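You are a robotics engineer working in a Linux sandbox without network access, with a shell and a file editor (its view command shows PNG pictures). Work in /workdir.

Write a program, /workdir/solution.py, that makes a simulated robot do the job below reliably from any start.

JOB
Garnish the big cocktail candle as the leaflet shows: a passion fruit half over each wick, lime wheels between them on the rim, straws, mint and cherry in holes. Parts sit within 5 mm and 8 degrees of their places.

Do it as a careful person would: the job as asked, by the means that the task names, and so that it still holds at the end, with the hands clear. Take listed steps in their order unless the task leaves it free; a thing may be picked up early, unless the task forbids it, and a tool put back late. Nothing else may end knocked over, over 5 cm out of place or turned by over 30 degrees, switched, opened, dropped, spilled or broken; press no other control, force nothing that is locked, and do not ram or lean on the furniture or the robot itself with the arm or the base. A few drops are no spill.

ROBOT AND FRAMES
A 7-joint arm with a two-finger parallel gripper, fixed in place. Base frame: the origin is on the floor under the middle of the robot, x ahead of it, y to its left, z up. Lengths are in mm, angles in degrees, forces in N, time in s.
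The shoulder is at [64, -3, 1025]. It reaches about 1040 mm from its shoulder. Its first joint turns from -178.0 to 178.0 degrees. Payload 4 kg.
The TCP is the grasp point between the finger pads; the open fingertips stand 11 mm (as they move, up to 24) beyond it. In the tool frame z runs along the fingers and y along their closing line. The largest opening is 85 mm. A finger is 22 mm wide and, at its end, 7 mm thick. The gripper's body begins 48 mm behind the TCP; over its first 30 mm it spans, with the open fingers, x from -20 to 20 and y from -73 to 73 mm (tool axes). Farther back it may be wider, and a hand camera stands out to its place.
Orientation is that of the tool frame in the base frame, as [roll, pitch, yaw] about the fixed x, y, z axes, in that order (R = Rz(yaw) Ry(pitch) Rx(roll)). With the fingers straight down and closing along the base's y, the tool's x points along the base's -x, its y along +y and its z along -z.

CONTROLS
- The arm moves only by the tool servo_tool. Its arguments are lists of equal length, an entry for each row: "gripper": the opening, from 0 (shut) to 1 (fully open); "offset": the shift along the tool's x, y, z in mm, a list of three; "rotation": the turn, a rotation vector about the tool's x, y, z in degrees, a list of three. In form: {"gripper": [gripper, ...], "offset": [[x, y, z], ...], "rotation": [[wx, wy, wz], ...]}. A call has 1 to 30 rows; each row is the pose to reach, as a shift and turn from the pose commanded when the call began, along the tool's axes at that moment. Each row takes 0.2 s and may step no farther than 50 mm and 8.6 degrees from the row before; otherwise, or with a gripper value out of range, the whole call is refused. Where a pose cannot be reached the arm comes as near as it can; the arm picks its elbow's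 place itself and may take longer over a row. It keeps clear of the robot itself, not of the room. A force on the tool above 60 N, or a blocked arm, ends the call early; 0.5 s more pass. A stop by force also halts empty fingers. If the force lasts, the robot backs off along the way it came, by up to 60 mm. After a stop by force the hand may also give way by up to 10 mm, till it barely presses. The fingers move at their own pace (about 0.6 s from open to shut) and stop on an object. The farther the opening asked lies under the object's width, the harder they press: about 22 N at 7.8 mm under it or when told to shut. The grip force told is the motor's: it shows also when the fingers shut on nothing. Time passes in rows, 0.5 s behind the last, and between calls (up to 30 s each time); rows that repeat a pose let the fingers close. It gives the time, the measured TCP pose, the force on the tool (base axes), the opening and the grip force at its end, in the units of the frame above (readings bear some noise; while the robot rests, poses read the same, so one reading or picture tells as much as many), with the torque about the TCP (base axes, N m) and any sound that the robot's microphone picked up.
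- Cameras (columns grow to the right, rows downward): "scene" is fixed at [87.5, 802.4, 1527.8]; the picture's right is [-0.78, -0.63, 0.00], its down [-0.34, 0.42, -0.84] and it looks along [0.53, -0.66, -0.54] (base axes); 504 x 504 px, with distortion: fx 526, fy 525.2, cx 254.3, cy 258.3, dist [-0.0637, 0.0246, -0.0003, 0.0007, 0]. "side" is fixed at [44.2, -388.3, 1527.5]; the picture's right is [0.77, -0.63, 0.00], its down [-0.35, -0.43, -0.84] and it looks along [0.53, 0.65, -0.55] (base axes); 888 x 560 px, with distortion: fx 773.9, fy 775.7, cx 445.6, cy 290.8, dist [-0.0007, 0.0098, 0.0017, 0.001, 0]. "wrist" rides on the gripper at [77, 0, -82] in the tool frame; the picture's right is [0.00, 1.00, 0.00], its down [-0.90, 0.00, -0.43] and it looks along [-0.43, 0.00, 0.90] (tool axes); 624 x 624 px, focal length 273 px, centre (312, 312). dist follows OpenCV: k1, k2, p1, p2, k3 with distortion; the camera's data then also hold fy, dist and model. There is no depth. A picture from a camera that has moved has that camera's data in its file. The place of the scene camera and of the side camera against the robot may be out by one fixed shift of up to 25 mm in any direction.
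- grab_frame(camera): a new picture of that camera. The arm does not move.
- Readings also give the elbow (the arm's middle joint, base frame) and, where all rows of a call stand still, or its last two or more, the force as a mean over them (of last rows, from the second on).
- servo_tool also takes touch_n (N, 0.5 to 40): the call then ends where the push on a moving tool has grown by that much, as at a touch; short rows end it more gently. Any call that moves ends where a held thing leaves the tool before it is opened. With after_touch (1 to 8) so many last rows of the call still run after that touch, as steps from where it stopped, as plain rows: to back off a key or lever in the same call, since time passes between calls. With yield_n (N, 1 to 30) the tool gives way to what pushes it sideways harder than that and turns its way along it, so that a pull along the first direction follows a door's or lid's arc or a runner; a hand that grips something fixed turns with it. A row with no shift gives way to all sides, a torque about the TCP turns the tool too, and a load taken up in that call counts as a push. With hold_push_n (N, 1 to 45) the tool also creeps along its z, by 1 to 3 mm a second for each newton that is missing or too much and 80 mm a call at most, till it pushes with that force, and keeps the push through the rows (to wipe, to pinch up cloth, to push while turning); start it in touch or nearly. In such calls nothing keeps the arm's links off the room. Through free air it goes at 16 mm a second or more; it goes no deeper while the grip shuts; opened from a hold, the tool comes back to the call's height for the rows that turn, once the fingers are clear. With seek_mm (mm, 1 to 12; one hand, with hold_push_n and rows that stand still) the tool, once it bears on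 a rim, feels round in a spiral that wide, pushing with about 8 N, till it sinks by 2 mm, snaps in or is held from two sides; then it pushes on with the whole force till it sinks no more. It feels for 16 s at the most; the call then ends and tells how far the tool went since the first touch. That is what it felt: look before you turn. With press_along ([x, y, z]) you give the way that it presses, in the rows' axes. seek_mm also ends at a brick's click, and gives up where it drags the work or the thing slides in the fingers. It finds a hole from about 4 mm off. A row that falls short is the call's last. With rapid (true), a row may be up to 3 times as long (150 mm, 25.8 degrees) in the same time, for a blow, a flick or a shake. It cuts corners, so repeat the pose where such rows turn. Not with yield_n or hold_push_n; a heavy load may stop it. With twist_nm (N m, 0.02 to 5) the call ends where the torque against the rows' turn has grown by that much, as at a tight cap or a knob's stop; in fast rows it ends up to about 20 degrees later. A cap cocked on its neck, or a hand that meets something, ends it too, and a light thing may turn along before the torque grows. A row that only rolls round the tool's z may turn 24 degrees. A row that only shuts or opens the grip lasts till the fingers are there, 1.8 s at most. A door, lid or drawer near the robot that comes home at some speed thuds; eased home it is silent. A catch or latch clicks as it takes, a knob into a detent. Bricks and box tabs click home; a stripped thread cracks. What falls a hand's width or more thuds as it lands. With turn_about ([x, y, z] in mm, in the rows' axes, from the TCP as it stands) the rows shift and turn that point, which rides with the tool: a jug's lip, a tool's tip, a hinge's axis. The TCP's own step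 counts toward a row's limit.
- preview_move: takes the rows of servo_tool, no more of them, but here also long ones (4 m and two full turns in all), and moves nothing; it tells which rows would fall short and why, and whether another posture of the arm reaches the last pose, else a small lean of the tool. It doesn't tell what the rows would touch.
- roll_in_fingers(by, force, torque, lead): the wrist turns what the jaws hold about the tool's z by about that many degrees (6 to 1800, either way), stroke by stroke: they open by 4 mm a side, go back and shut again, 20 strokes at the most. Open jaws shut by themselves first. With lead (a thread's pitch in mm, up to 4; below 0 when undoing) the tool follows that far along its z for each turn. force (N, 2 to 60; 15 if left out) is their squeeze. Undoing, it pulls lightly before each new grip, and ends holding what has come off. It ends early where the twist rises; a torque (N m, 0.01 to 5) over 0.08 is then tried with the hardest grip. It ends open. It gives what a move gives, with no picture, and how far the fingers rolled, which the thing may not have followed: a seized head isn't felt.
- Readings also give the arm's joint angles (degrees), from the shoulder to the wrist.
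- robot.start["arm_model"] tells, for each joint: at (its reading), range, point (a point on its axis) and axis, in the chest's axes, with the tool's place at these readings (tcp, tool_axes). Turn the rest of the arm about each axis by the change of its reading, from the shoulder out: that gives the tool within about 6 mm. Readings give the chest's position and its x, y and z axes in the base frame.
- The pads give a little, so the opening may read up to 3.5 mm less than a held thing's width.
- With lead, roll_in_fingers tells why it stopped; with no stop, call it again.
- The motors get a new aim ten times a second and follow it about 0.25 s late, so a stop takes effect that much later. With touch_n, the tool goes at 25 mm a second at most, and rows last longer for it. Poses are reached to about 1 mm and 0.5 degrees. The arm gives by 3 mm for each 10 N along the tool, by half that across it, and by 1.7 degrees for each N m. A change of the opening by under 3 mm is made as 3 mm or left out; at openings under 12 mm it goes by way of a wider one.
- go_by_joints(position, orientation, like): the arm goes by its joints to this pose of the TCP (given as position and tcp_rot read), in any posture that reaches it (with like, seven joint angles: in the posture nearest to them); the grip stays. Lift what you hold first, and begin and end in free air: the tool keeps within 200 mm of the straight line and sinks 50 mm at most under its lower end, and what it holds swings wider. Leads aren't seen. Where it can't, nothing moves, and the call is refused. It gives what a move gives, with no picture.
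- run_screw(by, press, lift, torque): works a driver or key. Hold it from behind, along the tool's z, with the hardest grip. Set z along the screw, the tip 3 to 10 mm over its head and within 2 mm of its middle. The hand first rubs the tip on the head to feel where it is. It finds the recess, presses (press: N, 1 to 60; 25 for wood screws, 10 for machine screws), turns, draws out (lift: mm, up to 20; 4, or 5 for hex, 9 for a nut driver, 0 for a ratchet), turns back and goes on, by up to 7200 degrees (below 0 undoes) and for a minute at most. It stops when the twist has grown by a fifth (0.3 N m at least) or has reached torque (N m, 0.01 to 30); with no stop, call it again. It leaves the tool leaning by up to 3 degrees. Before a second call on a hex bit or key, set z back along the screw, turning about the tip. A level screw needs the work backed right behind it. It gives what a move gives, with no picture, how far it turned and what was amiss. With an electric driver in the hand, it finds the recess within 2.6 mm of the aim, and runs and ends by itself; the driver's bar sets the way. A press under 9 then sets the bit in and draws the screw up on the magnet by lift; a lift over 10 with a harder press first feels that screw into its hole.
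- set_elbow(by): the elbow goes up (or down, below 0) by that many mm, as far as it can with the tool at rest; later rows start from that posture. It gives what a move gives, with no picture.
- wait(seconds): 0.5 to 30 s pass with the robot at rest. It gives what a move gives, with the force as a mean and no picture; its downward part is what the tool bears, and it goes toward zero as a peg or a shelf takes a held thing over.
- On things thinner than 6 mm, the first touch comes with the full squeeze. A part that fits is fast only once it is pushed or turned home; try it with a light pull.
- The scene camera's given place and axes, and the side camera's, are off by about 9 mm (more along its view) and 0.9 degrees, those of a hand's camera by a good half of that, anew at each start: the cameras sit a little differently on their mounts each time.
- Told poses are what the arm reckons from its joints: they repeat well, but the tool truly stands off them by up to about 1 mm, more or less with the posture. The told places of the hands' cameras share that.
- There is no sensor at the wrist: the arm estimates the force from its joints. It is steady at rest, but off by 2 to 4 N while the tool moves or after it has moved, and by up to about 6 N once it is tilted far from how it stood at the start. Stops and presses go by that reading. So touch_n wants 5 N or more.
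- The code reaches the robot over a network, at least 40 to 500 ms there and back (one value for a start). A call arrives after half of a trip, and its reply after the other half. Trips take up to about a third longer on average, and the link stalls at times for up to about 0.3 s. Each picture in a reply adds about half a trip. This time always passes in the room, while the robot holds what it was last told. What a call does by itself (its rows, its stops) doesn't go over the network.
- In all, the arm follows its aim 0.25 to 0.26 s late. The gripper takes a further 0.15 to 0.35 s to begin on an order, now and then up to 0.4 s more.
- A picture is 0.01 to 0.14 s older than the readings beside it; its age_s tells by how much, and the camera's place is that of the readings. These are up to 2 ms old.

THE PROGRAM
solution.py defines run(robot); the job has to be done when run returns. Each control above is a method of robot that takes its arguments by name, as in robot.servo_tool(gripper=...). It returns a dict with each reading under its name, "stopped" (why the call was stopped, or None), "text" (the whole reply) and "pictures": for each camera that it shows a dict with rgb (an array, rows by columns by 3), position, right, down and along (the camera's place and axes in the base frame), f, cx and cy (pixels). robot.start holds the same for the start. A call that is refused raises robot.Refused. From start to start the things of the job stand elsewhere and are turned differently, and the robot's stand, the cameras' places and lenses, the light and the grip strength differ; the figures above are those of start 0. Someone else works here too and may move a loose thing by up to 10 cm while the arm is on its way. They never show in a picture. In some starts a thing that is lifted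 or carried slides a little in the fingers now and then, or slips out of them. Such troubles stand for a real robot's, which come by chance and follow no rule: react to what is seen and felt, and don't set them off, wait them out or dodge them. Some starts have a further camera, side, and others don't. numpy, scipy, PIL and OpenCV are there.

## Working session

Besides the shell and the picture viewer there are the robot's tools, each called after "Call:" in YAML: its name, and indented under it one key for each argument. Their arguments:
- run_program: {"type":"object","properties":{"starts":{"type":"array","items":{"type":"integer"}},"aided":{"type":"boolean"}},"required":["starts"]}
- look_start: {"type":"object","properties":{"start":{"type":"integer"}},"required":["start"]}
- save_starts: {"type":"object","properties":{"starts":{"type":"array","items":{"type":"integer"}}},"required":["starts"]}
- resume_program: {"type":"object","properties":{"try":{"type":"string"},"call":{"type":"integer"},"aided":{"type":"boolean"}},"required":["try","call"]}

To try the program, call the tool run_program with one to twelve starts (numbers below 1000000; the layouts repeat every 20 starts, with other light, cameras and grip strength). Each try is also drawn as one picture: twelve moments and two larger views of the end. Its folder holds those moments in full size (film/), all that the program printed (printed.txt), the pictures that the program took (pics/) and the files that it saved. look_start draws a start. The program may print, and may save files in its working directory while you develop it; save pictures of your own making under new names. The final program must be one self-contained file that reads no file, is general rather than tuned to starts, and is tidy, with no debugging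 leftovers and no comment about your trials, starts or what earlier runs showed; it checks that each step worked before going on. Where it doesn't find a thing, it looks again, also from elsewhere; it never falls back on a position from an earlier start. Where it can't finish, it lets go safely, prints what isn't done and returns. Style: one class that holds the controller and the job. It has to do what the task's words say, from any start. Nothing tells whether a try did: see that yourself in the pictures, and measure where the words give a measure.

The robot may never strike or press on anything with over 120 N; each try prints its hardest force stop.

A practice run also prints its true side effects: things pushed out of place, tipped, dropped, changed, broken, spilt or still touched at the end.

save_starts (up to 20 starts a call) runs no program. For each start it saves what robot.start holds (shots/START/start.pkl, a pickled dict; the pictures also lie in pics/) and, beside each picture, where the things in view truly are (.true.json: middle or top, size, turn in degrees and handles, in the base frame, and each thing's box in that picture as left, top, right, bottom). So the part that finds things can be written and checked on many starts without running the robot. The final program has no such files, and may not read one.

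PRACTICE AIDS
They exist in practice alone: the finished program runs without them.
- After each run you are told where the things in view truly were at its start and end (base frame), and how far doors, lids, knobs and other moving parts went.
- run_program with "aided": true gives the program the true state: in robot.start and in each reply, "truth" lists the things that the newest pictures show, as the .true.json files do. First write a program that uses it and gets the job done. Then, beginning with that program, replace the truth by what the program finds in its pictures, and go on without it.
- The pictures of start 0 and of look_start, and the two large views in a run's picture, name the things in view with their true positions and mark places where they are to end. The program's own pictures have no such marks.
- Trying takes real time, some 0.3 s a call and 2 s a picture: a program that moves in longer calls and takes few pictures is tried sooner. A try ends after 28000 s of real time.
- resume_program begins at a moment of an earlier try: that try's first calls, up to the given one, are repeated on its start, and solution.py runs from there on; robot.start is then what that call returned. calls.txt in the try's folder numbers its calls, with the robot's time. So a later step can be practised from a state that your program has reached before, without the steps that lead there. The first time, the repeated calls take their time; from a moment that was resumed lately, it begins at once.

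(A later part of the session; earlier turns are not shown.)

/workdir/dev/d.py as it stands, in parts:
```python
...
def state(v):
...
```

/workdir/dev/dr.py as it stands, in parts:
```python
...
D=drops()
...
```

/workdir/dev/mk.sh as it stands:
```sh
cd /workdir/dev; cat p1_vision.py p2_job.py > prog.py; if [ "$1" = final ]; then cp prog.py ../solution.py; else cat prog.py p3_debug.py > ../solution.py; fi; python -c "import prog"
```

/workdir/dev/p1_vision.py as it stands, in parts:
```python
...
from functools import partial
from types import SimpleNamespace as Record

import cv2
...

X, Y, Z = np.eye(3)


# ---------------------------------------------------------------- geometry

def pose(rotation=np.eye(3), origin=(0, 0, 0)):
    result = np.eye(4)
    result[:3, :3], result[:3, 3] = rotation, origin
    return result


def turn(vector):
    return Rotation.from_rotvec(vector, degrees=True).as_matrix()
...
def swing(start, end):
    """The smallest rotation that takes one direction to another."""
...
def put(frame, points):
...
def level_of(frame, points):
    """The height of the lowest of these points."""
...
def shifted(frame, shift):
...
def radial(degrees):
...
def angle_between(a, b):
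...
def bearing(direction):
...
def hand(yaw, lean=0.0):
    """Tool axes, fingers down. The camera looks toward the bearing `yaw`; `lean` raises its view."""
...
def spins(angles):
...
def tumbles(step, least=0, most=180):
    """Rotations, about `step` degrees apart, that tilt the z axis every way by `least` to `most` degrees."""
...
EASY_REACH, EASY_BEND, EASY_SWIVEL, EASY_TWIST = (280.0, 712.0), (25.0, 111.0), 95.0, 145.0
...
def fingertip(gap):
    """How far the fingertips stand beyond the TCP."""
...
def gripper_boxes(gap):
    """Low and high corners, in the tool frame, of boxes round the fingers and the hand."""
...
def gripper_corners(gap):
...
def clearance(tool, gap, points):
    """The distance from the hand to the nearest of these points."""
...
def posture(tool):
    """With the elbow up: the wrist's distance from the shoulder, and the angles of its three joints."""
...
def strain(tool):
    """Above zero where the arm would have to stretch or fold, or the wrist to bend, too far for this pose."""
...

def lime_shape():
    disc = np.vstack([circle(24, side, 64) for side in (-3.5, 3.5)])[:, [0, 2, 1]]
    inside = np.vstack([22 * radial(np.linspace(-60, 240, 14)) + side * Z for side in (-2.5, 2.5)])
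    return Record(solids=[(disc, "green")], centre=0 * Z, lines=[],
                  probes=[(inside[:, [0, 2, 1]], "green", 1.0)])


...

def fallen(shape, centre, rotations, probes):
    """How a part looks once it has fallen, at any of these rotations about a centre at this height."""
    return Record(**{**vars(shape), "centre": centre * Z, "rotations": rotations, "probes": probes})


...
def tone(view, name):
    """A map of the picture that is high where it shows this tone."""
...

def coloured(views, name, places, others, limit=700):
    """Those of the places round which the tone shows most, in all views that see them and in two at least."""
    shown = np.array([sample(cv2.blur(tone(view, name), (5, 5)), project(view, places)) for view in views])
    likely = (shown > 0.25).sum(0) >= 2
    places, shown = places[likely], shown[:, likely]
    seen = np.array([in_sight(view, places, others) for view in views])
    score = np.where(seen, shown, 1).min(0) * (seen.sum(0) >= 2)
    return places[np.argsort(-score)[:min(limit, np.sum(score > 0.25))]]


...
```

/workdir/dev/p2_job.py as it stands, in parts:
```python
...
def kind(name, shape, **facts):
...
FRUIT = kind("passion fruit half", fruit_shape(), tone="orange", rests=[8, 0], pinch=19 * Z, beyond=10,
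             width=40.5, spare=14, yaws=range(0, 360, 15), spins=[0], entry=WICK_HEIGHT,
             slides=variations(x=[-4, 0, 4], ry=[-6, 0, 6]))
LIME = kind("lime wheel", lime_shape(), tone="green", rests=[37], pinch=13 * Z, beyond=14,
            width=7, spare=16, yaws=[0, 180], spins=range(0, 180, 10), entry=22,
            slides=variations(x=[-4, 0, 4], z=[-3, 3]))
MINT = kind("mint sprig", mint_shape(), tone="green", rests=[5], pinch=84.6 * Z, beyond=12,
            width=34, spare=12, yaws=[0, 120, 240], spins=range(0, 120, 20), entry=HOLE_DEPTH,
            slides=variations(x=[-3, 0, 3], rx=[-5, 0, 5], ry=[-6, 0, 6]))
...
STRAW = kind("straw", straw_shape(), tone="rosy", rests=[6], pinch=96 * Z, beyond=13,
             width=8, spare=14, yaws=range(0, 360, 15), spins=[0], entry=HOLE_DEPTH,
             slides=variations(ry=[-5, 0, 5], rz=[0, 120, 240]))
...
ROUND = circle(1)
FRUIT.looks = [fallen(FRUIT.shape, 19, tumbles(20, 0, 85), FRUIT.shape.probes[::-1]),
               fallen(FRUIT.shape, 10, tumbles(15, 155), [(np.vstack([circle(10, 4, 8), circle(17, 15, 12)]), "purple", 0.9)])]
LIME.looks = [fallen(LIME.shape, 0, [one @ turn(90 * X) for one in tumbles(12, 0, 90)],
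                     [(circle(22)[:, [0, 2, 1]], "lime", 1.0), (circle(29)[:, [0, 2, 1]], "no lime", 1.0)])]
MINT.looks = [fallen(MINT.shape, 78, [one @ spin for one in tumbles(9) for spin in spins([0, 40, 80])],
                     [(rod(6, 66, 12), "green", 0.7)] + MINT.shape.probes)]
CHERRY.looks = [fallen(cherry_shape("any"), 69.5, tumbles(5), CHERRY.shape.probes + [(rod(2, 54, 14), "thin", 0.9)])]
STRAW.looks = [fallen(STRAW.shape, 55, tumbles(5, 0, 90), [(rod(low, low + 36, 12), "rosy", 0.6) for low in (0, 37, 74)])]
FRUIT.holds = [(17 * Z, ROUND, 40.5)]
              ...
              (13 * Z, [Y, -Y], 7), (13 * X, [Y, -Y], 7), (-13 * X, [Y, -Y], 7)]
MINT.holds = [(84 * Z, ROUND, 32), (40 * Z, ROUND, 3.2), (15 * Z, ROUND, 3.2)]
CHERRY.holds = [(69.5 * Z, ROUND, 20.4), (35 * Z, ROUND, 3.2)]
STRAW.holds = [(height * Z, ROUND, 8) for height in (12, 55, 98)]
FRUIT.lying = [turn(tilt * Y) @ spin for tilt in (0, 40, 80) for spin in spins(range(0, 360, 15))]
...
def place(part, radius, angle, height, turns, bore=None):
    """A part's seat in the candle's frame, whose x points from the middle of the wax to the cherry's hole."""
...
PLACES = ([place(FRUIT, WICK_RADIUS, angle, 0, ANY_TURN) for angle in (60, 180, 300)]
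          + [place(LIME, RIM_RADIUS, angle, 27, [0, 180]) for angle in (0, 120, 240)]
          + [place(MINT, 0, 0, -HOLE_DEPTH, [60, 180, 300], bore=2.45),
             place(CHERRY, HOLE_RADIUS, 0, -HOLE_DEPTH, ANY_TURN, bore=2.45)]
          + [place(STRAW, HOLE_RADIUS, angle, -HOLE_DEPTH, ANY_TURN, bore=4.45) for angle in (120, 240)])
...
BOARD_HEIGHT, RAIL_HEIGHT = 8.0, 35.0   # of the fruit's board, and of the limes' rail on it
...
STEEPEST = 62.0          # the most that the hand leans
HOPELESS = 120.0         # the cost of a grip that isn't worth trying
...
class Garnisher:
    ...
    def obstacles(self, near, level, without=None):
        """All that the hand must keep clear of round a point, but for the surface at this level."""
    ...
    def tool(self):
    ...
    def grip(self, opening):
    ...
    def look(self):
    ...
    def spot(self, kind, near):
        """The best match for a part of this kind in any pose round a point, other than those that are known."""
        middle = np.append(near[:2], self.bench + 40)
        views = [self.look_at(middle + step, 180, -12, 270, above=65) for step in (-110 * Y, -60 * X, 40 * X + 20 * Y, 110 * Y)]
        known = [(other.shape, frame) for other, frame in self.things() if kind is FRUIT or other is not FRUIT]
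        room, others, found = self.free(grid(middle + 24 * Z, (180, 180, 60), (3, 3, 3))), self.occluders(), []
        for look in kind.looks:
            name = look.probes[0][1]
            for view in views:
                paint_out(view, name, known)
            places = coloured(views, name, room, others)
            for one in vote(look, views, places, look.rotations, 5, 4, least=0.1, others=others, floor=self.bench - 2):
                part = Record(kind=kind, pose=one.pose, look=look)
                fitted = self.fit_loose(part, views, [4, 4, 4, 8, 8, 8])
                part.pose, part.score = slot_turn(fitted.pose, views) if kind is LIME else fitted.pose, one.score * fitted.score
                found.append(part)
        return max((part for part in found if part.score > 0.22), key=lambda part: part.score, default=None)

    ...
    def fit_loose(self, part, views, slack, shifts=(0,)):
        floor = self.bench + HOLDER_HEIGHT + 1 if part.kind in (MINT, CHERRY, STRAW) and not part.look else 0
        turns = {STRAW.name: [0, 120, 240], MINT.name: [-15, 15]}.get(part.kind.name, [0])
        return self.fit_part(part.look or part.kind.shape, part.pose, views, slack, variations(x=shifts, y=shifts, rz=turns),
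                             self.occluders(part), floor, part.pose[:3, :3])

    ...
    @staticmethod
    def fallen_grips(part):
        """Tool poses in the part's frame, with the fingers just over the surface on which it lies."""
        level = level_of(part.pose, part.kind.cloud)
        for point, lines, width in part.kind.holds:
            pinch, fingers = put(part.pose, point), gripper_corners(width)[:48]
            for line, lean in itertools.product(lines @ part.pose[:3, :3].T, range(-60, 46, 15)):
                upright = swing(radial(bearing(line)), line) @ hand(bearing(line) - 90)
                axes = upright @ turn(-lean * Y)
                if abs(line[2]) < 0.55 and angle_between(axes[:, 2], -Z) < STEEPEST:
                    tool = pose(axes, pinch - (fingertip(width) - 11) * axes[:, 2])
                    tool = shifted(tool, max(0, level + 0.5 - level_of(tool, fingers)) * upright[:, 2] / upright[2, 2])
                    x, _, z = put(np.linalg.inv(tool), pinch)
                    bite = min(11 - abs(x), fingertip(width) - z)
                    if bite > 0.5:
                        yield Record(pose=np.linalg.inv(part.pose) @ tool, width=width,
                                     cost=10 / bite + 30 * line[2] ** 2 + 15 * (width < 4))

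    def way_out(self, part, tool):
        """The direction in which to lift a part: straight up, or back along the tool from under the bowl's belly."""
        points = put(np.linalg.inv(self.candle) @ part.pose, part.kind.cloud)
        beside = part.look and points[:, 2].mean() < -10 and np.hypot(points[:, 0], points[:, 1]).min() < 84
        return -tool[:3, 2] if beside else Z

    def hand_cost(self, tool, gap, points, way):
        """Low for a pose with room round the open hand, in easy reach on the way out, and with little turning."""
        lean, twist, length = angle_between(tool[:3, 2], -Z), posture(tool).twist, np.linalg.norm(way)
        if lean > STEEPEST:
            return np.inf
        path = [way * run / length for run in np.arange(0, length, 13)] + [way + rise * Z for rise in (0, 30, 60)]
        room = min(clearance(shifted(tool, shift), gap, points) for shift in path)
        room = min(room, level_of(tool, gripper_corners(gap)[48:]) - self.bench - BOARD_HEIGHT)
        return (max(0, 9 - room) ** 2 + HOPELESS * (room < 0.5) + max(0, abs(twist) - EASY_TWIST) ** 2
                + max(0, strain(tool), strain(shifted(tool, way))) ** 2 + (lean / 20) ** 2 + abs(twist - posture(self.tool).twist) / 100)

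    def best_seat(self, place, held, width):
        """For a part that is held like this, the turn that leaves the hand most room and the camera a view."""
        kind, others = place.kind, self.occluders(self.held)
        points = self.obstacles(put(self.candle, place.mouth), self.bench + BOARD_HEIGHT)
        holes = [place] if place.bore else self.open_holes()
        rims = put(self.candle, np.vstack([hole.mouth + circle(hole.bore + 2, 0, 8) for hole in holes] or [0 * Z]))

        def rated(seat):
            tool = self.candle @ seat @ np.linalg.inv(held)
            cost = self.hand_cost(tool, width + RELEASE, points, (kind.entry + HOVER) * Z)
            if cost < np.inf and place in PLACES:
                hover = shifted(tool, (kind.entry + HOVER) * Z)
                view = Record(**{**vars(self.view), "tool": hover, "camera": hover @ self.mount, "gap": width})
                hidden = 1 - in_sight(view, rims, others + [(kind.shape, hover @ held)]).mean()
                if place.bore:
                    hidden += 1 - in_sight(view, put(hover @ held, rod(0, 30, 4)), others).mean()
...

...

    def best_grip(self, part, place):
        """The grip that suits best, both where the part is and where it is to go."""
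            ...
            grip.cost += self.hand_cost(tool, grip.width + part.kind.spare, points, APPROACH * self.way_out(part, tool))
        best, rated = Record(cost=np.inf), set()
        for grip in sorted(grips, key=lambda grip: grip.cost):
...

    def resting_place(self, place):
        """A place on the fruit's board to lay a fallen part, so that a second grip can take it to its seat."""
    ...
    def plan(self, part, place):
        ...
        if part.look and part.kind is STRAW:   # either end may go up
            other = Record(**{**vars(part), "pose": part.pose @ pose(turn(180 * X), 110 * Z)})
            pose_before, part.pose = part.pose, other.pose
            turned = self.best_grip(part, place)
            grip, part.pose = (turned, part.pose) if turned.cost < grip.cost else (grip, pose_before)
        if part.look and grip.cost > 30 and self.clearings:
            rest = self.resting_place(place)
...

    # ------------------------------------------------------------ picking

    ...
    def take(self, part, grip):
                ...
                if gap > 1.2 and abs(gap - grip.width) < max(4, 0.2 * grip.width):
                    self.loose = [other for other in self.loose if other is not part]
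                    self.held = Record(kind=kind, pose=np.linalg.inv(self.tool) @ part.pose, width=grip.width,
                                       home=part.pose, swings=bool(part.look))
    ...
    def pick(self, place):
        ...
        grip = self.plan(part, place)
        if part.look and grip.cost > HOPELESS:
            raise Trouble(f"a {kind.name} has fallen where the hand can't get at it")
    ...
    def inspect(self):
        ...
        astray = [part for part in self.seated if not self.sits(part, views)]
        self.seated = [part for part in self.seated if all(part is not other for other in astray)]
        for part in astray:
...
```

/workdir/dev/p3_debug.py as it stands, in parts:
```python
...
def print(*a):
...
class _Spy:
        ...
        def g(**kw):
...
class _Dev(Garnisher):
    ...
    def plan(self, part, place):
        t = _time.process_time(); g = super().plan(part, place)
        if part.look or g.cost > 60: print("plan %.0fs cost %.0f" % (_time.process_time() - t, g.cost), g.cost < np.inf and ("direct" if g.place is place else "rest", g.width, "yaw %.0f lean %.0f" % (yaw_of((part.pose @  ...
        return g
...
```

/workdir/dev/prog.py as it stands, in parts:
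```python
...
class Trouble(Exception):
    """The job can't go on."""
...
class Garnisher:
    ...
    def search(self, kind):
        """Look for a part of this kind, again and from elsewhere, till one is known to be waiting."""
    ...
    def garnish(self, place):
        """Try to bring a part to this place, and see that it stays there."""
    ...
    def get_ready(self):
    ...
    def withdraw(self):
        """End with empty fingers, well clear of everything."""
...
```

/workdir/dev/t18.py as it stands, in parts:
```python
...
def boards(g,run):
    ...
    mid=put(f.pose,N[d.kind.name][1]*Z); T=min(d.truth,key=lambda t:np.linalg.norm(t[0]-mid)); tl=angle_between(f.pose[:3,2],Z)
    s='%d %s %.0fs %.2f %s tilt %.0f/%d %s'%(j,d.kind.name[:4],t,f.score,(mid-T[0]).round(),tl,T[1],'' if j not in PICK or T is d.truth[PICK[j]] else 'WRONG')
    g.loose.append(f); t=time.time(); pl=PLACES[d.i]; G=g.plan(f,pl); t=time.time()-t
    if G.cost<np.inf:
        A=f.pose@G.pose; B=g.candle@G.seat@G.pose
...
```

```bash
cd /workdir/dev; python - <<'E'
s=open('p1_vision.py').read()
s=s.replace('from types import SimpleNamespace as Record\n','').replace('''X, Y, Z = np.eye(3)
''','''X, Y, Z = np.eye(3)


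class Record:
    """A bundle of named values."""

    def __init__(self, **values):
        vars(self).update(values)

    def but(self, **values):
        return Record(**{**vars(self), **values})
''').replace('''Record(**{**vars(shape), "centre": centre * Z, "rotations": rotations, "probes": probes})''','shape.but(centre=centre * Z, rotations=rotations, probes=probes)')
open('p1_vision.py','w').write(s)
s=open('p2_job.py').read()
def rep(a,b,n=1):
    global s
    assert s.count(a)==n,(a,s.count(a)); s=s.replace(a,b)
rep('''Record(**{**vars(self.view), "tool": hover, "camera": hover @ self.mount, "gap": width})''','self.view.but(tool=hover, camera=hover @ self.mount, gap=width)')
rep('''            other = Record(**{**vars(part), "pose": part.pose @ pose(turn(180 * X), 110 * Z)})
            pose_before, part.pose = part.pose, other.pose
            turned = self.best_grip(part, place)
            grip, part.pose = (turned, part.pose) if turned.cost < grip.cost else (grip, pose_before)
''','''            before, part.pose = part.pose, part.pose @ pose(turn(180 * X), 110 * Z)
            turned = self.best_grip(part, place)
            grip, part.pose = (turned, part.pose) if turned.cost < grip.cost else (grip, before)
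''')
rep('''                    self.loose = [other for other in self.loose if other is not part]
''','''                    self.loose.remove(part)
''')
rep('if all(part is not other for other in astray)','if part not in astray')
rep('{STRAW.name: [0, 120, 240], MINT.name: [-15, 15]}.get(part.kind.name, [0])','{STRAW: [0, 120, 240], MINT: [-15, 15]}.get(part.kind, [0])')
open('p2_job.py','w').write(s)
E
sh mk.sh; timeout 570 python t18.py
```

```text
0 pass 1s 0.93 [ 5.  1. -1.] tilt 155/166  | 14s cost 217 rest(10) w 40 lean 45 -> 30
1 pass 2s 0.83 [ 4.  0. -1.] tilt 160/166 WRONG | 15s cost 213 rest(3) w 40 lean 45 -> 35
2 lime 1s 0.35 [ 0.  2. -8.] tilt 76/90  | 2s cost 224 direct w 48 lean 18 -> 60
4 mint none
5 cher 2s 0.45 [ 1.  1. -2.] tilt 82/83  | 1s cost 12 direct w 20 lean 30 -> 52
6 stra 1s 0.61 [-0.  1.  1.] tilt 90/90  | 20s cost 217 direct w 8 lean 45 -> 45
7 pass 2s 0.59 [-2.  0. -2.] tilt 0/0  | 14s cost 39 rest(3) w 40 lean 30 -> 10
11 mint 3s 0.56 [-1. -0. -6.] tilt 82/83  | 6s cost 213 direct w 32 lean 45 -> 37
12 cher 2s 0.62 [-1.  2. -1.] tilt 86/83  | 12s cost 24 rest(11) w 3 lean 21 -> 17
13 stra 1s 0.56 [-1.  1. -3.] tilt 13/13  | 43s cost 206 direct w 8 lean 17 -> 25
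15 pass 3s 0.84 [-0.  1. -1.] tilt 0/0 WRONG | 2s cost 5 direct w 40 lean 0 -> 0
18 mint 3s 0.76 [-2.  0.  3.] tilt 179/180  | 11s cost 75 rest(12) w 32 lean 45 -> 53
19 cher 3s 0.41 [ 2.  0. -1.] tilt 81/83  | 1s cost 12 direct w 20 lean 30 -> 51
20 stra 2s 0.49 [ 2. -0. 17.] tilt 0/0 WRONG | 4s cost 5 direct w 8 lean 15 -> 15
27 stra 1s 0.33 [43. 69. 81.] tilt 38/90  | 5s cost 5 direct w 8 lean 3 -> 38
31 cher 2s 0.68 [-0.  2.  0.] tilt 90/83  | 15s cost 20 rest(17) w 3 lean 15 -> 22
32 stra 1s 0.76 [-1.  1.  4.] tilt 16/16  | 29s cost 12 rest(16) w 8 lean 31 -> 46
33 pass 1s 0.87 [-1.  3. -0.] tilt 157/180  | 14s cost 212 rest(3) w 40 lean 30 -> 49
34 pass 1s 0.75 [-0.  3.  1.] tilt 168/180 WRONG | 17s cost 215 rest(5) w 40 lean 30 -> 58
36 lime 1s 0.30 [-0. -3.  8.] tilt 93/90  | 2s cost 12 rest(16) w 48 lean 24 -> 26
37 mint 2s 0.49 [ 1. -0. -2.] tilt 83/83  | 6s cost 73 rest(12) w 3 lean 17 -> 21
38 cher 1s 0.29 [-0.  0.  4.] tilt 152/153  | 11s cost 26 rest(12) w 3 lean 30 -> 41
39 stra 1s 0.39 [-1.  2.  0.] tilt 91/90  | 16s cost 217 direct w 8 lean 45 -> 44
```

```bash
cd /workdir/dev; python - <<'E'
s=open('p1_vision.py').read()
def rep(a,b,n=1):
    global s
    assert s.count(a)==n,(a,s.count(a)); s=s.replace(a,b)
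rep('''cv2.blur(tone(view, name), (5, 5)), project''','''cv2.GaussianBlur(tone(view, name), (0, 0), blur), project''')
rep('def coloured(views, name, places, others, limit=700):','def coloured(views, name, blur, places, others, limit=900):')
rep('''def fallen(shape, centre, rotations, probes):
    """How a part looks once it has fallen, at any of these rotations about a centre at this height."""
    return shape.but(centre=centre * Z, rotations=rotations, probes=probes)
''','''def fallen(shape, centre, core, rotations, probes):
    """How a fallen part looks: turned by any of the rotations about a centre, with its first tone within `core` of that."""
    return shape.but(centre=centre * Z, core=core, rotations=rotations, probes=probes)
''')
rep('def lime_shape():','def lime_shape(rind="green"):')
rep('[(disc, "green")]','[(disc, rind)]')
open('p1_vision.py','w').write(s)
s=open('p2_job.py').read()
rep('FRUIT.shape, 19, tumbles','FRUIT.shape, 19, 8, tumbles')
rep('FRUIT.shape, 10, tumbles(15, 155)','FRUIT.shape, 10, 16, [turn(180 * X)]')
rep('fallen(LIME.shape, 0,','fallen(lime_shape("lime"), 0, 18,')
rep('MINT.shape, 78,','MINT.shape, 78, 6,')
rep('69.5, tumbles(5)','69.5, 8, tumbles(5)')
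rep('STRAW.shape, 55,','STRAW.shape, 55, 4,')
rep('coloured(views, name, room','coloured(views, name, look.core / 2, room')
open('p2_job.py','w').write(s)
E
sh mk.sh; cat > t19.py <<'E'
from t18 import *
def why(g,tool,gap,points,way):
    L=np.linalg.norm(way); path=[way*r/L for r in np.arange(0,L,13)]+[way+r*Z for r in (0,30,60)]; best=(99,)
    for s in path:
        loc=put(np.linalg.inv(shifted(tool,s)),points); B=gripper_boxes(gap)[:,None]; o=np.linalg.norm(np.maximum(B[...,0,:]-loc,loc-B[...,1,:]).clip(0),axis=2); i,k=np.unravel_index(o.argmin(),o.shape)
        if o.min()<best[0]: best=(round(o.min(),1),int(i),(points[k]-g.candle[:3,3]).round().tolist(),round(np.linalg.norm(s)))
    return '%s lvl %.0f str %.0f tw %.0f lean %.0f'%(best,level_of(tool,gripper_corners(gap)[48:])-g.bench-8,strain(tool),posture(tool).twist,angle_between(tool[:3,2],-Z))
for j in [int(a) for a in sys.argv[1:]]:
    d=D[j]; vs=[V(d.run,d.k+i) for i in range(4)]; g=state(vs[0]); g.held=None; boards(g,d.run); it=iter(vs); g.look_at=lambda *a,**k: next(it)
    f=g.spot(d.kind,d.at); g.loose.append(f); pl=PLACES[d.i]; mid=put(f.pose,N[d.kind.name][1]*Z); T=min(d.truth,key=lambda t:np.linalg.norm(t[0]-mid))
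    print(j,d.kind.name,'%.2f'%f.score,(mid-T[0]).round(),'tilt %.0f/%d'%(angle_between(f.pose[:3,2],Z),T[1]),(mid-g.candle[:3,3]).round(),f.pose[:3,2])
    G=g.best_grip(f,g.resting_place(pl)); A=f.pose@G.pose; B=g.candle@G.seat@G.pose
    print('  %.0f w%.0f'%(G.cost,G.width),'pick',why(g,A,G.width+d.kind.spare,g.obstacles(f.pose[:3,3],level_of(f.pose,d.kind.cloud),f),34*g.way_out(f,A)))
    print('   rest',why(g,B,G.width+12,g.obstacles(B[:3,3],g.bench+8),50*Z))
E
timeout 570 python t19.py 0 2 6 11 13 33 36 37 39
```

```text
0 passion fruit half 0.95 [ 1.  2. -1.] tilt 173/166 [-89. 222. -63.] [ 0.13 -0.01 -0.99]
  92 w40 pick (np.float64(1.8), 3, [-69.0, 241.0, -70.0], 0) lvl 1 str -45 tw -138 lean 60
   rest (np.float64(10.5), 5, [-75.0, 222.0, -54.0], 0) lvl 9 str -21 tw 66 lean 46
2 lime wheel 0.71 [-0.  1. -2.] tilt 89/90 [-14. -25.   2.] [0.95 0.31 0.01]
  4 w48 pick (np.float64(12.6), 3, [28.0, -23.0, 18.0], 13) lvl 137 str -47 tw -141 lean 1
   rest (np.float64(14.7), 2, [27.0, 189.0, -31.0], 0) lvl 69 str -48 tw -3 lean 2
6 straw 0.61 [-0.  1.  1.] tilt 90/90 [ 81. -52. -72.] [-0.42 -0.91 -0.  ]
  205 w8 pick (np.float64(0.0), 5, [54.0, -59.0, -12.0], 0) lvl 65 str -44 tw 53 lean 1
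   rest (np.float64(38.6), 2, [39.0, 169.0, -43.0], 0) lvl 73 str -37 tw -43 lean 0
11 mint sprig 0.56 [-1. -0. -6.] tilt 82/83 [ 2. 27.  6.] [-0.28  0.95  0.14]
  204 w32 pick (np.float64(0.0), 0, [15.0, 74.0, 25.0], 0) lvl 133 str -33 tw 96 lean 7
   rest (np.float64(70.4), 5, [-68.0, 180.0, -43.0], 0) lvl 74 str -36 tw 78 lean 1
13 straw 0.56 [-1.  1. -3.] tilt 13/13 [ 41. -81. -26.] [0.05 0.21 0.98]
  206 w8 pick (np.float64(0.3), 5, [8.0, -141.0, -48.0], 0) lvl 23 str -43 tw 140 lean 45
   rest (np.float64(31.5), 5, [-31.0, 180.0, -43.0], 0) lvl 23 str -47 tw 51 lean 35
33 passion fruit half 0.97 [ 0.  1. -0.] tilt 178/180 [-35. 104. -67.] [-0.02 -0.02 -1.  ]
  218 w40 pick (np.float64(0.0), 5, [-17.0, 77.0, -24.0], 0) lvl 1 str -16 tw -52 lean 45
   rest (np.float64(11.2), 2, [-50.0, 229.0, -27.0], 0) lvl 23 str -9 tw -131 lean 53
36 lime wheel 0.59 [-0.  0.  1.] tilt 92/90 [ 76. 209. -39.] [ 1.    0.05 -0.03]
  4 w48 pick (np.float64(33.9), 8, [211.0, 205.0, 41.0], 0) lvl 96 str -19 tw -43 lean 0
   rest (np.float64(29.5), 5, [9.0, 233.0, -36.0], 0) lvl 68 str -36 tw 95 lean 2
37 mint sprig 0.49 [ 1. -0. -2.] tilt 83/83 [-17. -25.   9.] [-0.73  0.67  0.12]
  73 w3 pick (np.float64(1.9), 0, [-20.0, -30.0, 34.0], 26) lvl 128 str -57 tw -34 lean 17
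   rest (np.float64(87.6), 3, [-2.0, 211.0, -43.0], 26) lvl 49 str -41 tw 39 lean 21
39 straw 0.39 [-1.  2.  0.] tilt 91/90 [ 50. -93. -74.] [ 0.63 -0.77 -0.01]
  206 w8 pick (np.float64(0.0), 0, [10.0, -65.0, -40.0], 0) lvl 59 str -47 tw -55 lean 5
   rest (np.float64(18.5), 5, [45.0, 211.0, -43.0], 0) lvl 72 str -16 tw 118 lean 1
```

```bash
cd /workdir/dev; python - <<'E'
s=open('p2_job.py').read()
def rep(a,b,n=1):
    global s
    assert s.count(a)==n,(a,s.count(a)); s=s.replace(a,b)
def between(a,b,new):
    global s
    i=s.index(a); j=s.index(b,i); s=s[:i]+new+s[j:]
rep('''(40 * Z, ROUND, 3.2), (15 * Z, ROUND, 3.2)]''','''] + [(height * Z, ROUND, 3.2) for height in (10, 25, 40, 52)]'''); rep('32), ] +','32)] +')
rep('''20.4), (35 * Z, ROUND, 3.2)]''','''20.4)] + [(height * Z, ROUND, 3.2) for height in (15, 30, 45)]''')
rep('for height in (12, 55, 98)','for height in (100, 80, 55, 30, 10)')
between('    def fallen_grips(','    def way_out','''    def fallen_grips(part):
        """Tool poses in the part's frame, with the fingers just over the surface on which it lies."""
        level = level_of(part.pose, part.kind.cloud)
        for point, lines, width in part.kind.holds:
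            pinch, fingers, tip = put(part.pose, point), gripper_corners(width)[:48], fingertip(width)
            for line in [line for line in lines @ part.pose[:3, :3].T if abs(line[2]) < 0.55]:
                upright = swing(radial(bearing(line)), line) @ hand(bearing(line) - 90)
                for lean in range(-60, 46, 15):
                    axes = upright @ turn(-lean * Y)
                    for aside, past in ((0, 11), (0, 5), (-7, 5), (7, 5)):
                        tool = pose(axes, pinch - axes @ [aside, 0, tip - past])
                        tool = shifted(tool, max(0, level + 0.5 - level_of(tool, fingers)) * upright[:, 2] / upright[2, 2])
                        x, _, z = (pinch - tool[:3, 3]) @ axes
                        bite = min(11 - abs(x), tip - z)
                        if bite > 1:
                            yield Record(pose=np.linalg.inv(part.pose) @ tool, width=width,
                                         cost=20 / bite + 30 * line[2] ** 2 + 10 * (width < 4))

''')
between('    def hand_cost(','    def best_seat','''    def hand_cost(self, tool, gap, points, way):
        """Low for a pose with room round the open hand, in easy reach on the way out, and with little turning."""
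        lean, length = angle_between(tool[:3, 2], -Z), np.linalg.norm(way)
        if lean > STEEPEST:
            return np.inf
        room = level_of(tool, gripper_corners(gap)[48:]) - self.bench - BOARD_HEIGHT + 4
        for shift in [way * run / length for run in np.arange(0, length, 13)] + [way + rise * Z for rise in (0, 30, 60)]:
            room = min(room, clearance(shifted(tool, shift), gap, points))
            if room < 0.5:
                return HOPELESS + lean
        twist = posture(tool).twist
        return (max(0, 9 - room) ** 2 + max(0, abs(twist) - EASY_TWIST) ** 2 + (lean / 20) ** 2
                + max(0, strain(tool), strain(shifted(tool, way))) ** 2 + abs(twist - posture(self.tool).twist) / 100)

''')
rep('if cost < np.inf and place in PLACES','if cost < HOPELESS and place in PLACES')
rep('best, rated = Record(cost=np.inf), set()','best, rated = Record(cost=HOPELESS if part.look else np.inf, place=None), set()')
between('    def resting_place(','    # ------------------------------------------------------------ picking','''    def resting_place(self, place, attitudes):
        """A place on the fruit's board to lay a fallen part, so that a second grip can take it to its seat."""
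        kind, middle = place.kind, np.mean(self.clearings, axis=0)
        fruits = [part.pose[:3, 3] for part in self.loose if part.kind is FRUIT and not part.look]
        spot = min(self.clearings, key=lambda one: (any(np.linalg.norm(one - fruit) < 45 for fruit in fruits), np.linalg.norm(one - middle)))

        def laid(rotation):
            points = kind.cloud @ rotation.T
            rolls = 20 * rotation[:, 2] * [1, 1, 0] * (kind is FRUIT)
            return pose(rotation, np.append(spot[:2] - points[:, :2].mean(0), self.bench + BOARD_HEIGHT - points[:, 2].min()) + rolls)

        ways = [(self.best_grip(Record(kind=kind.but(holds=kind.holds[:1]), pose=laid(spin @ attitudes[0]), look=kind.looks[0]), place).cost, spin)
                for spin in spins(range(0, 360, 30))]
        least, to_candle = min(cost for cost, _ in ways), np.linalg.inv(self.candle)
        return Record(kind=kind, mouth=put(to_candle, spot), bore=None, cost=least,
                      seats=[to_candle @ laid(spin @ attitude) for cost, spin in ways if cost <= least + 3 for attitude in attitudes])

    def plan(self, part, place):
        """The grip for a part, with the place to take it to: its own, first a resting place, or None."""
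        grip = self.best_grip(part, place)
        if part.look and part.kind is STRAW:   # either end may go up
            before, part.pose = part.pose, part.pose @ pose(turn(180 * X), 110 * Z)
            turned = self.best_grip(part, place)
            grip, part.pose = (turned, part.pose) if turned.cost < grip.cost else (grip, before)
        if part.look and grip.cost > 30 and self.clearings:
            rest = self.resting_place(place, part.kind.lying)
            first = self.best_grip(part, rest)
            grip = first if not grip.place or first.cost + rest.cost + 10 < grip.cost else grip
            if not grip.place:
                grip = self.best_grip(part, self.resting_place(place, [part.pose[:3, :3]]))
        return grip

''')
rep('if part.look and grip.cost > HOPELESS:','if not grip.place:')
open('p2_job.py','w').write(s)
E
sed -i 's/if G.cost<np.inf:/if G.place:/' t18.py; sed -i 's/g.cost < np.inf and/g.place and/' p3_debug.py; sh mk.sh;  timeout 570 python t18.py
```

```text
0 pass 1s 0.95 [ 1.  2. -1.] tilt 173/166  | 13s cost 56 rest(4) w 40 lean 60 -> 44
1 pass 2s 0.87 [ 0.  1. -0.] tilt 170/166 WRONG | 15s cost 39 rest(4) w 40 lean 46 -> 58
2 lime 1s 0.71 [-0.  1. -2.] tilt 89/90  | 2s cost 7 rest(22) w 48 lean 1 -> 2
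4 mint none
5 cher 2s 0.45 [ 1.  1. -2.] tilt 82/83  | 2s cost 13 direct w 20 lean 30 -> 52
6 stra 2s 0.61 [-0.  1.  1.] tilt 90/90 
7 pass 2s 0.59 [-2.  0. -2.] tilt 0/0  | 1s cost 28 direct w 40 lean 30 -> 30
11 mint 3s 0.56 [-1. -0. -6.] tilt 82/83  | 5s cost 70 rest(12) w 32 lean 31 -> 29
12 cher 2s 0.62 [-1.  2. -1.] tilt 86/83  | 13s cost 16 rest(13) w 3 lean 15 -> 18
13 stra 1s 0.56 [-1.  1. -3.] tilt 13/13  | 12s cost 14 rest(20) w 8 lean 45 -> 35
15 pass 2s 0.84 [-0.  1. -1.] tilt 0/0 WRONG | 1s cost 6 direct w 40 lean 0 -> 0
18 mint 3s 0.76 [-2.  0.  3.] tilt 179/180  | 8s cost 27 rest(13) w 32 lean 45 -> 54
19 cher 3s 0.41 [ 2.  0. -1.] tilt 81/83  | 1s cost 13 direct w 20 lean 30 -> 51
20 stra 2s 0.49 [ 2. -0. 17.] tilt 0/0 WRONG | 11s cost 6 direct w 8 lean 15 -> 15
27 stra 1s 0.33 [43. 69. 81.] tilt 38/90  | 8s cost 6 direct w 8 lean 3 -> 38
31 cher 2s 0.68 [-0.  2.  0.] tilt 90/83  | 9s cost 16 rest(16) w 3 lean 15 -> 22
32 stra 1s 0.76 [-1.  1.  4.] tilt 16/16  | 7s cost 21 direct w 8 lean 4 -> 16
33 pass 1s 0.97 [ 0.  1. -0.] tilt 178/180  | 17s cost 11 rest(120) w 40 lean 15 -> 15
34 pass 1s 0.97 [-0.  1.  0.] tilt 178/180  | 11s cost 34 rest(6) w 40 lean 45 -> 57
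36 lime 1s 0.59 [-0.  0.  1.] tilt 92/90  | 2s cost 7 rest(21) w 48 lean 0 -> 2
37 mint 2s 0.49 [ 1. -0. -2.] tilt 83/83  | 4s cost 19 rest(13) w 3 lean 8 -> 0
38 cher 1s 0.31 [-0. -1.  0.] tilt 154/153  | 13s cost 20 rest(13) w 3 lean 45 -> 27
39 stra 1s 0.39 [-1.  2.  0.] tilt 91/90  | 3s cost 64 rest(20) w 8 lean 16 -> 14
```

```bash
cd /workdir/dev; cat > p4_drop.py <<'E'

class _Drop(_Dev):
    due = None; skipped = []
    def servo(self, shifts, turns, **guard):
        if self.held and self.due is not None:
            run = np.linalg.norm(shifts, axis=1)
            if run[-1] > self.due:
                n = int(np.argmax(run > self.due)) + 1; w = self.held.kind.width + 25
                g = np.where(run > self.due, w / 85, 0.0); self.opening = w; self.held = None; self.due = None
                self.reading = self.robot.servo_tool(gripper=g[:n].tolist(), offset=np.asarray(shifts)[:n].tolist(), rotation=np.asarray(turns)[:n].tolist())
                self.grip(w); print("DROP c%d" % self.robot.n, self.tool[:3, 3]); raise Slipped
            self.due -= run[-1]
        return super().servo(shifts, turns, **guard)
    def open_places(self): return [p for p in super().open_places() if p not in self.skipped]
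    def run(self):
        self.get_ready(); rng = np.random.default_rng(int(abs(self.candle[0, 3]) * 1000))
        drops = _DROPS(rng); tries = [0] * 10
        while self.open_places():
            place = self.open_places()[0]; i = PLACES.index(place); tries[i] += 1
            self.due = rng.uniform(60, 420) if i in drops and tries[i] == 1 else None
            try:
                if tries[i] > 7: raise Trouble("too many tries")
                self.garnish(place)
            except Trouble as e:
                print("TROUBLE", i, e); self.skipped.append(place); self.loose = [p for p in self.loose if not p.look]; self.withdraw(); self.held = None
        self.withdraw(); print("time; dropped", sorted(drops), "skipped", [PLACES.index(p) for p in self.skipped], "tries", tries)
def run(robot):
    spy = _Spy(robot); d = _Drop(spy)
    try: d.run()
    except Exception: print(_tb.format_exc())
    print("time", d.reading["time"], "calls", spy.n, "pictures", d.k)
def _DROPS(rng): return {int(rng.integers(3)), 3 + int(rng.integers(3)), 6, 7, 8 + int(rng.integers(2))}
E
cat > mk.sh <<'E'
cd /workdir/dev; cat p1_vision.py p2_job.py > prog.py
case "$1" in final) cp prog.py ../solution.py;; drop) cat prog.py p3_debug.py p4_drop.py > ../solution.py;; *) cat prog.py p3_debug.py > ../solution.py;; esac; python -c "import prog"
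E
cat > rec.py <<'E'
import sys,glob,re
for f in sorted(glob.glob('/workdir/runs/%s*/log.txt'%sys.argv[1])):
    print('==',f.split('/')[-2]); on=False
    for l in open(f).read().splitlines():
        if l.startswith('DROP'): on=True
        if (on or l.startswith(('TROUBLE','time;','Trace','  File','   MOVED'))) and not ('sits v' in l and 'True' in l) and not l.startswith('  shut') and not re.search(r'SHORT c\d+ [34]\.',l):
            l=re.sub(r' +',' ',l).replace('passion fruit half','fruit').replace('the push on the tool changed by as much as touch_n','touch'); l=re.sub(r'moved .*?\] \[.*?\] ','',l) if len(sys.argv)<3 else l
            print(l[:150])
        if 'held v' in l and re.search(r' z (\S+)',l) and float(re.search(r' z (\S+)',l).group(1))<(30 if 0 else -20 if 1 else 0): on=False
        if l.startswith('examine') and on and not prev.startswith(('plan','spot',' sits','  sits')): on=False
        prev=l
E
sh mk.sh drop
```

```text
(no output)
```

Call:
run_program:
  starts: [40,43]
  aided: true

```text
start 40: the program ran to its end; ended at 1350 s after 930 calls; force stops 0; side effects: none; picture: runs/014_start40/film.png
truly, at the start (base frame, mm): big cocktail candle middle [511.0, 178.0, 956.0], turned -96.0 degrees; passion fruit half middle [464.0, 427.0, 919.0], turned -85.0 degrees; passion fruit half middle [530.0, 432.0, 919.0], turned -85.0 degrees; passion fruit half middle [595.0, 437.0, 919.0], turned -85.0 degrees; lime wheel middle [479.0, 338.0, 937.0], turned -85.0 degrees; lime wheel middle [537.0, 342.0, 937.0], turned -85.0 degrees; lime wheel middle [594.0, 347.0, 937.0], turned -85.0 degrees; striped wax straw middle [585.0, -34.0, 961.0], turned -90.0 degrees; striped wax straw middle [584.0, -114.0, 961.0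], turned -90.0 degrees; cherry pick middle [503.0, -115.0, 946.0], turned -90.0 degrees; mint sprig middle [503.0, -34.0, 955.0], turned -91.0 degrees; fruit board middle [533.0, 387.0, 917.0], turned -85.0 degrees; garnish leaflet middle [760.0, 365.0, 1033.0], turned -90.0 degrees; pick board middle [545.0, -74.0, 915.0], turned -90.0 degrees
truly, at the end (base frame, mm): big cocktail candle middle [494.0, 105.0, 956.0], turned -97.0 degrees; passion fruit half middle [473.0, 76.0, 989.0], turned -52.0 degrees; passion fruit half middle [529.0, 101.0, 989.0], turned -134.0 degrees; passion fruit half middle [593.0, 429.0, 919.0], turned -79.0 degrees; lime wheel middle [541.0, 166.0, 1005.0], turned -125.0 degrees; lime wheel middle [524.0, 34.0, 1005.0], turned 111.0 degrees; lime wheel middle [417.0, 115.0, 1005.0], turned 173.0 degrees; striped wax straw middle [518.0, 137.0, 1005.0], turned -103.0 degrees; striped wax straw middle [509.0, 69.0, 1005.0], turned -152.0 degrees; cherry pick middle [454.0, 109.0, 990.0], turned -12.0 degrees; mint sprig middle [492.0, 105.0, 999.0], turned -127.0 degrees; pick board middle [545.0, -74.0, 915.0], turned -90.0 degrees; fruit board middle [534.0, 387.0, 917.0], turned -86.0 degrees; garnish leaflet middle [760.0, 365.0, 1033.0], turned -90.0 degrees; steel pouring jug middle [859.0, 84.0, 978.0], turned 38.0 degrees
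truly, parts that move: kitchen scale tare button slides from 0 (shut) to 2 (open) mm: -0 at the start, -0 to -0 on the way, -0 at the end
A part could not be put back: .
time; dropped [2, 4, 6, 7, 8] skipped [2] tries [1, 1, 1, 1, 3, 1, 5, 4, 2, 1]
time 1350.1 calls 930 pictures 212

start 43: the program ran to its end; ended at 1324 s after 831 calls; force stops 0; side effects: none; picture: runs/014_start43/film.png
truly, at the start (base frame, mm): big cocktail candle middle [469.0, 41.0, 956.0], turned -99.0 degrees; passion fruit half middle [414.0, 325.0, 919.0], turned -90.0 degrees; passion fruit half middle [480.0, 325.0, 919.0], turned -90.0 degrees; passion fruit half middle [546.0, 325.0, 919.0], turned -90.0 degrees; lime wheel middle [422.0, 235.0, 937.0], turned -90.0 degrees; lime wheel middle [480.0, 235.0, 937.0], turned -90.0 degrees; lime wheel middle [538.0, 235.0, 937.0], turned -90.0 degrees; striped wax straw middle [528.0, -146.0, 961.0], turned -93.0 degrees; striped wax straw middle [525.0, -225.0, 961.0], turned -93.0 degrees; cherry pick middle [443.0, -223.0, 946.0], turned -93.0 degrees; mint sprig middle [447.0, -143.0, 955.0], turned -93.0 degrees; pick board middle [487.0, -183.0, 915.0], turned -93.0 degrees
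truly, at the end (base frame, mm): big cocktail candle middle [469.0, 41.0, 956.0], turned -99.0 degrees; passion fruit half middle [447.0, 13.0, 989.0], turned -39.0 degrees; passion fruit half middle [504.0, 35.0, 989.0], turned 124.0 degrees; passion fruit half middle [456.0, 74.0, 989.0], turned -179.0 degrees; lime wheel middle [496.0, -31.0, 1005.0], turned -71.0 degrees; lime wheel middle [392.0, 53.0, 1005.0], turned -9.0 degrees; lime wheel middle [518.0, 100.0, 1005.0], turned 50.0 degrees; striped wax straw middle [493.0, 72.0, 1005.0], turned -48.0 degrees; striped wax straw middle [483.0, 4.0, 1005.0], turned -146.0 degrees; cherry pick middle [430.0, 48.0, 990.0], turned -126.0 degrees; mint sprig middle [472.0, 42.0, 998.0], turned -10.0 degrees; pick board middle [487.0, -184.0, 915.0], turned -93.0 degrees; fruit board middle [478.0, 274.0, 917.0], turned -90.0 degrees; garnish leaflet middle [710.0, 265.0, 1033.0], turned -90.0 degrees; steel pouring jug middle [809.0, -16.0, 978.0], turned 38.0 degrees; waxy teaspoon middle [721.0, -175.0, 907.0], turned -1.0 degrees
truly, parts that move: kitchen scale tare button slides from 0 (shut) to 2 (open) mm: -0 at the start, -0 to -0 on the way, -0 at the end
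time; dropped [1, 5, 6, 7, 8] skipped [] tries [1, 4, 1, 1, 1, 2, 5, 3, 2, 1]
time 1324.4 calls 831 pictures 188
```

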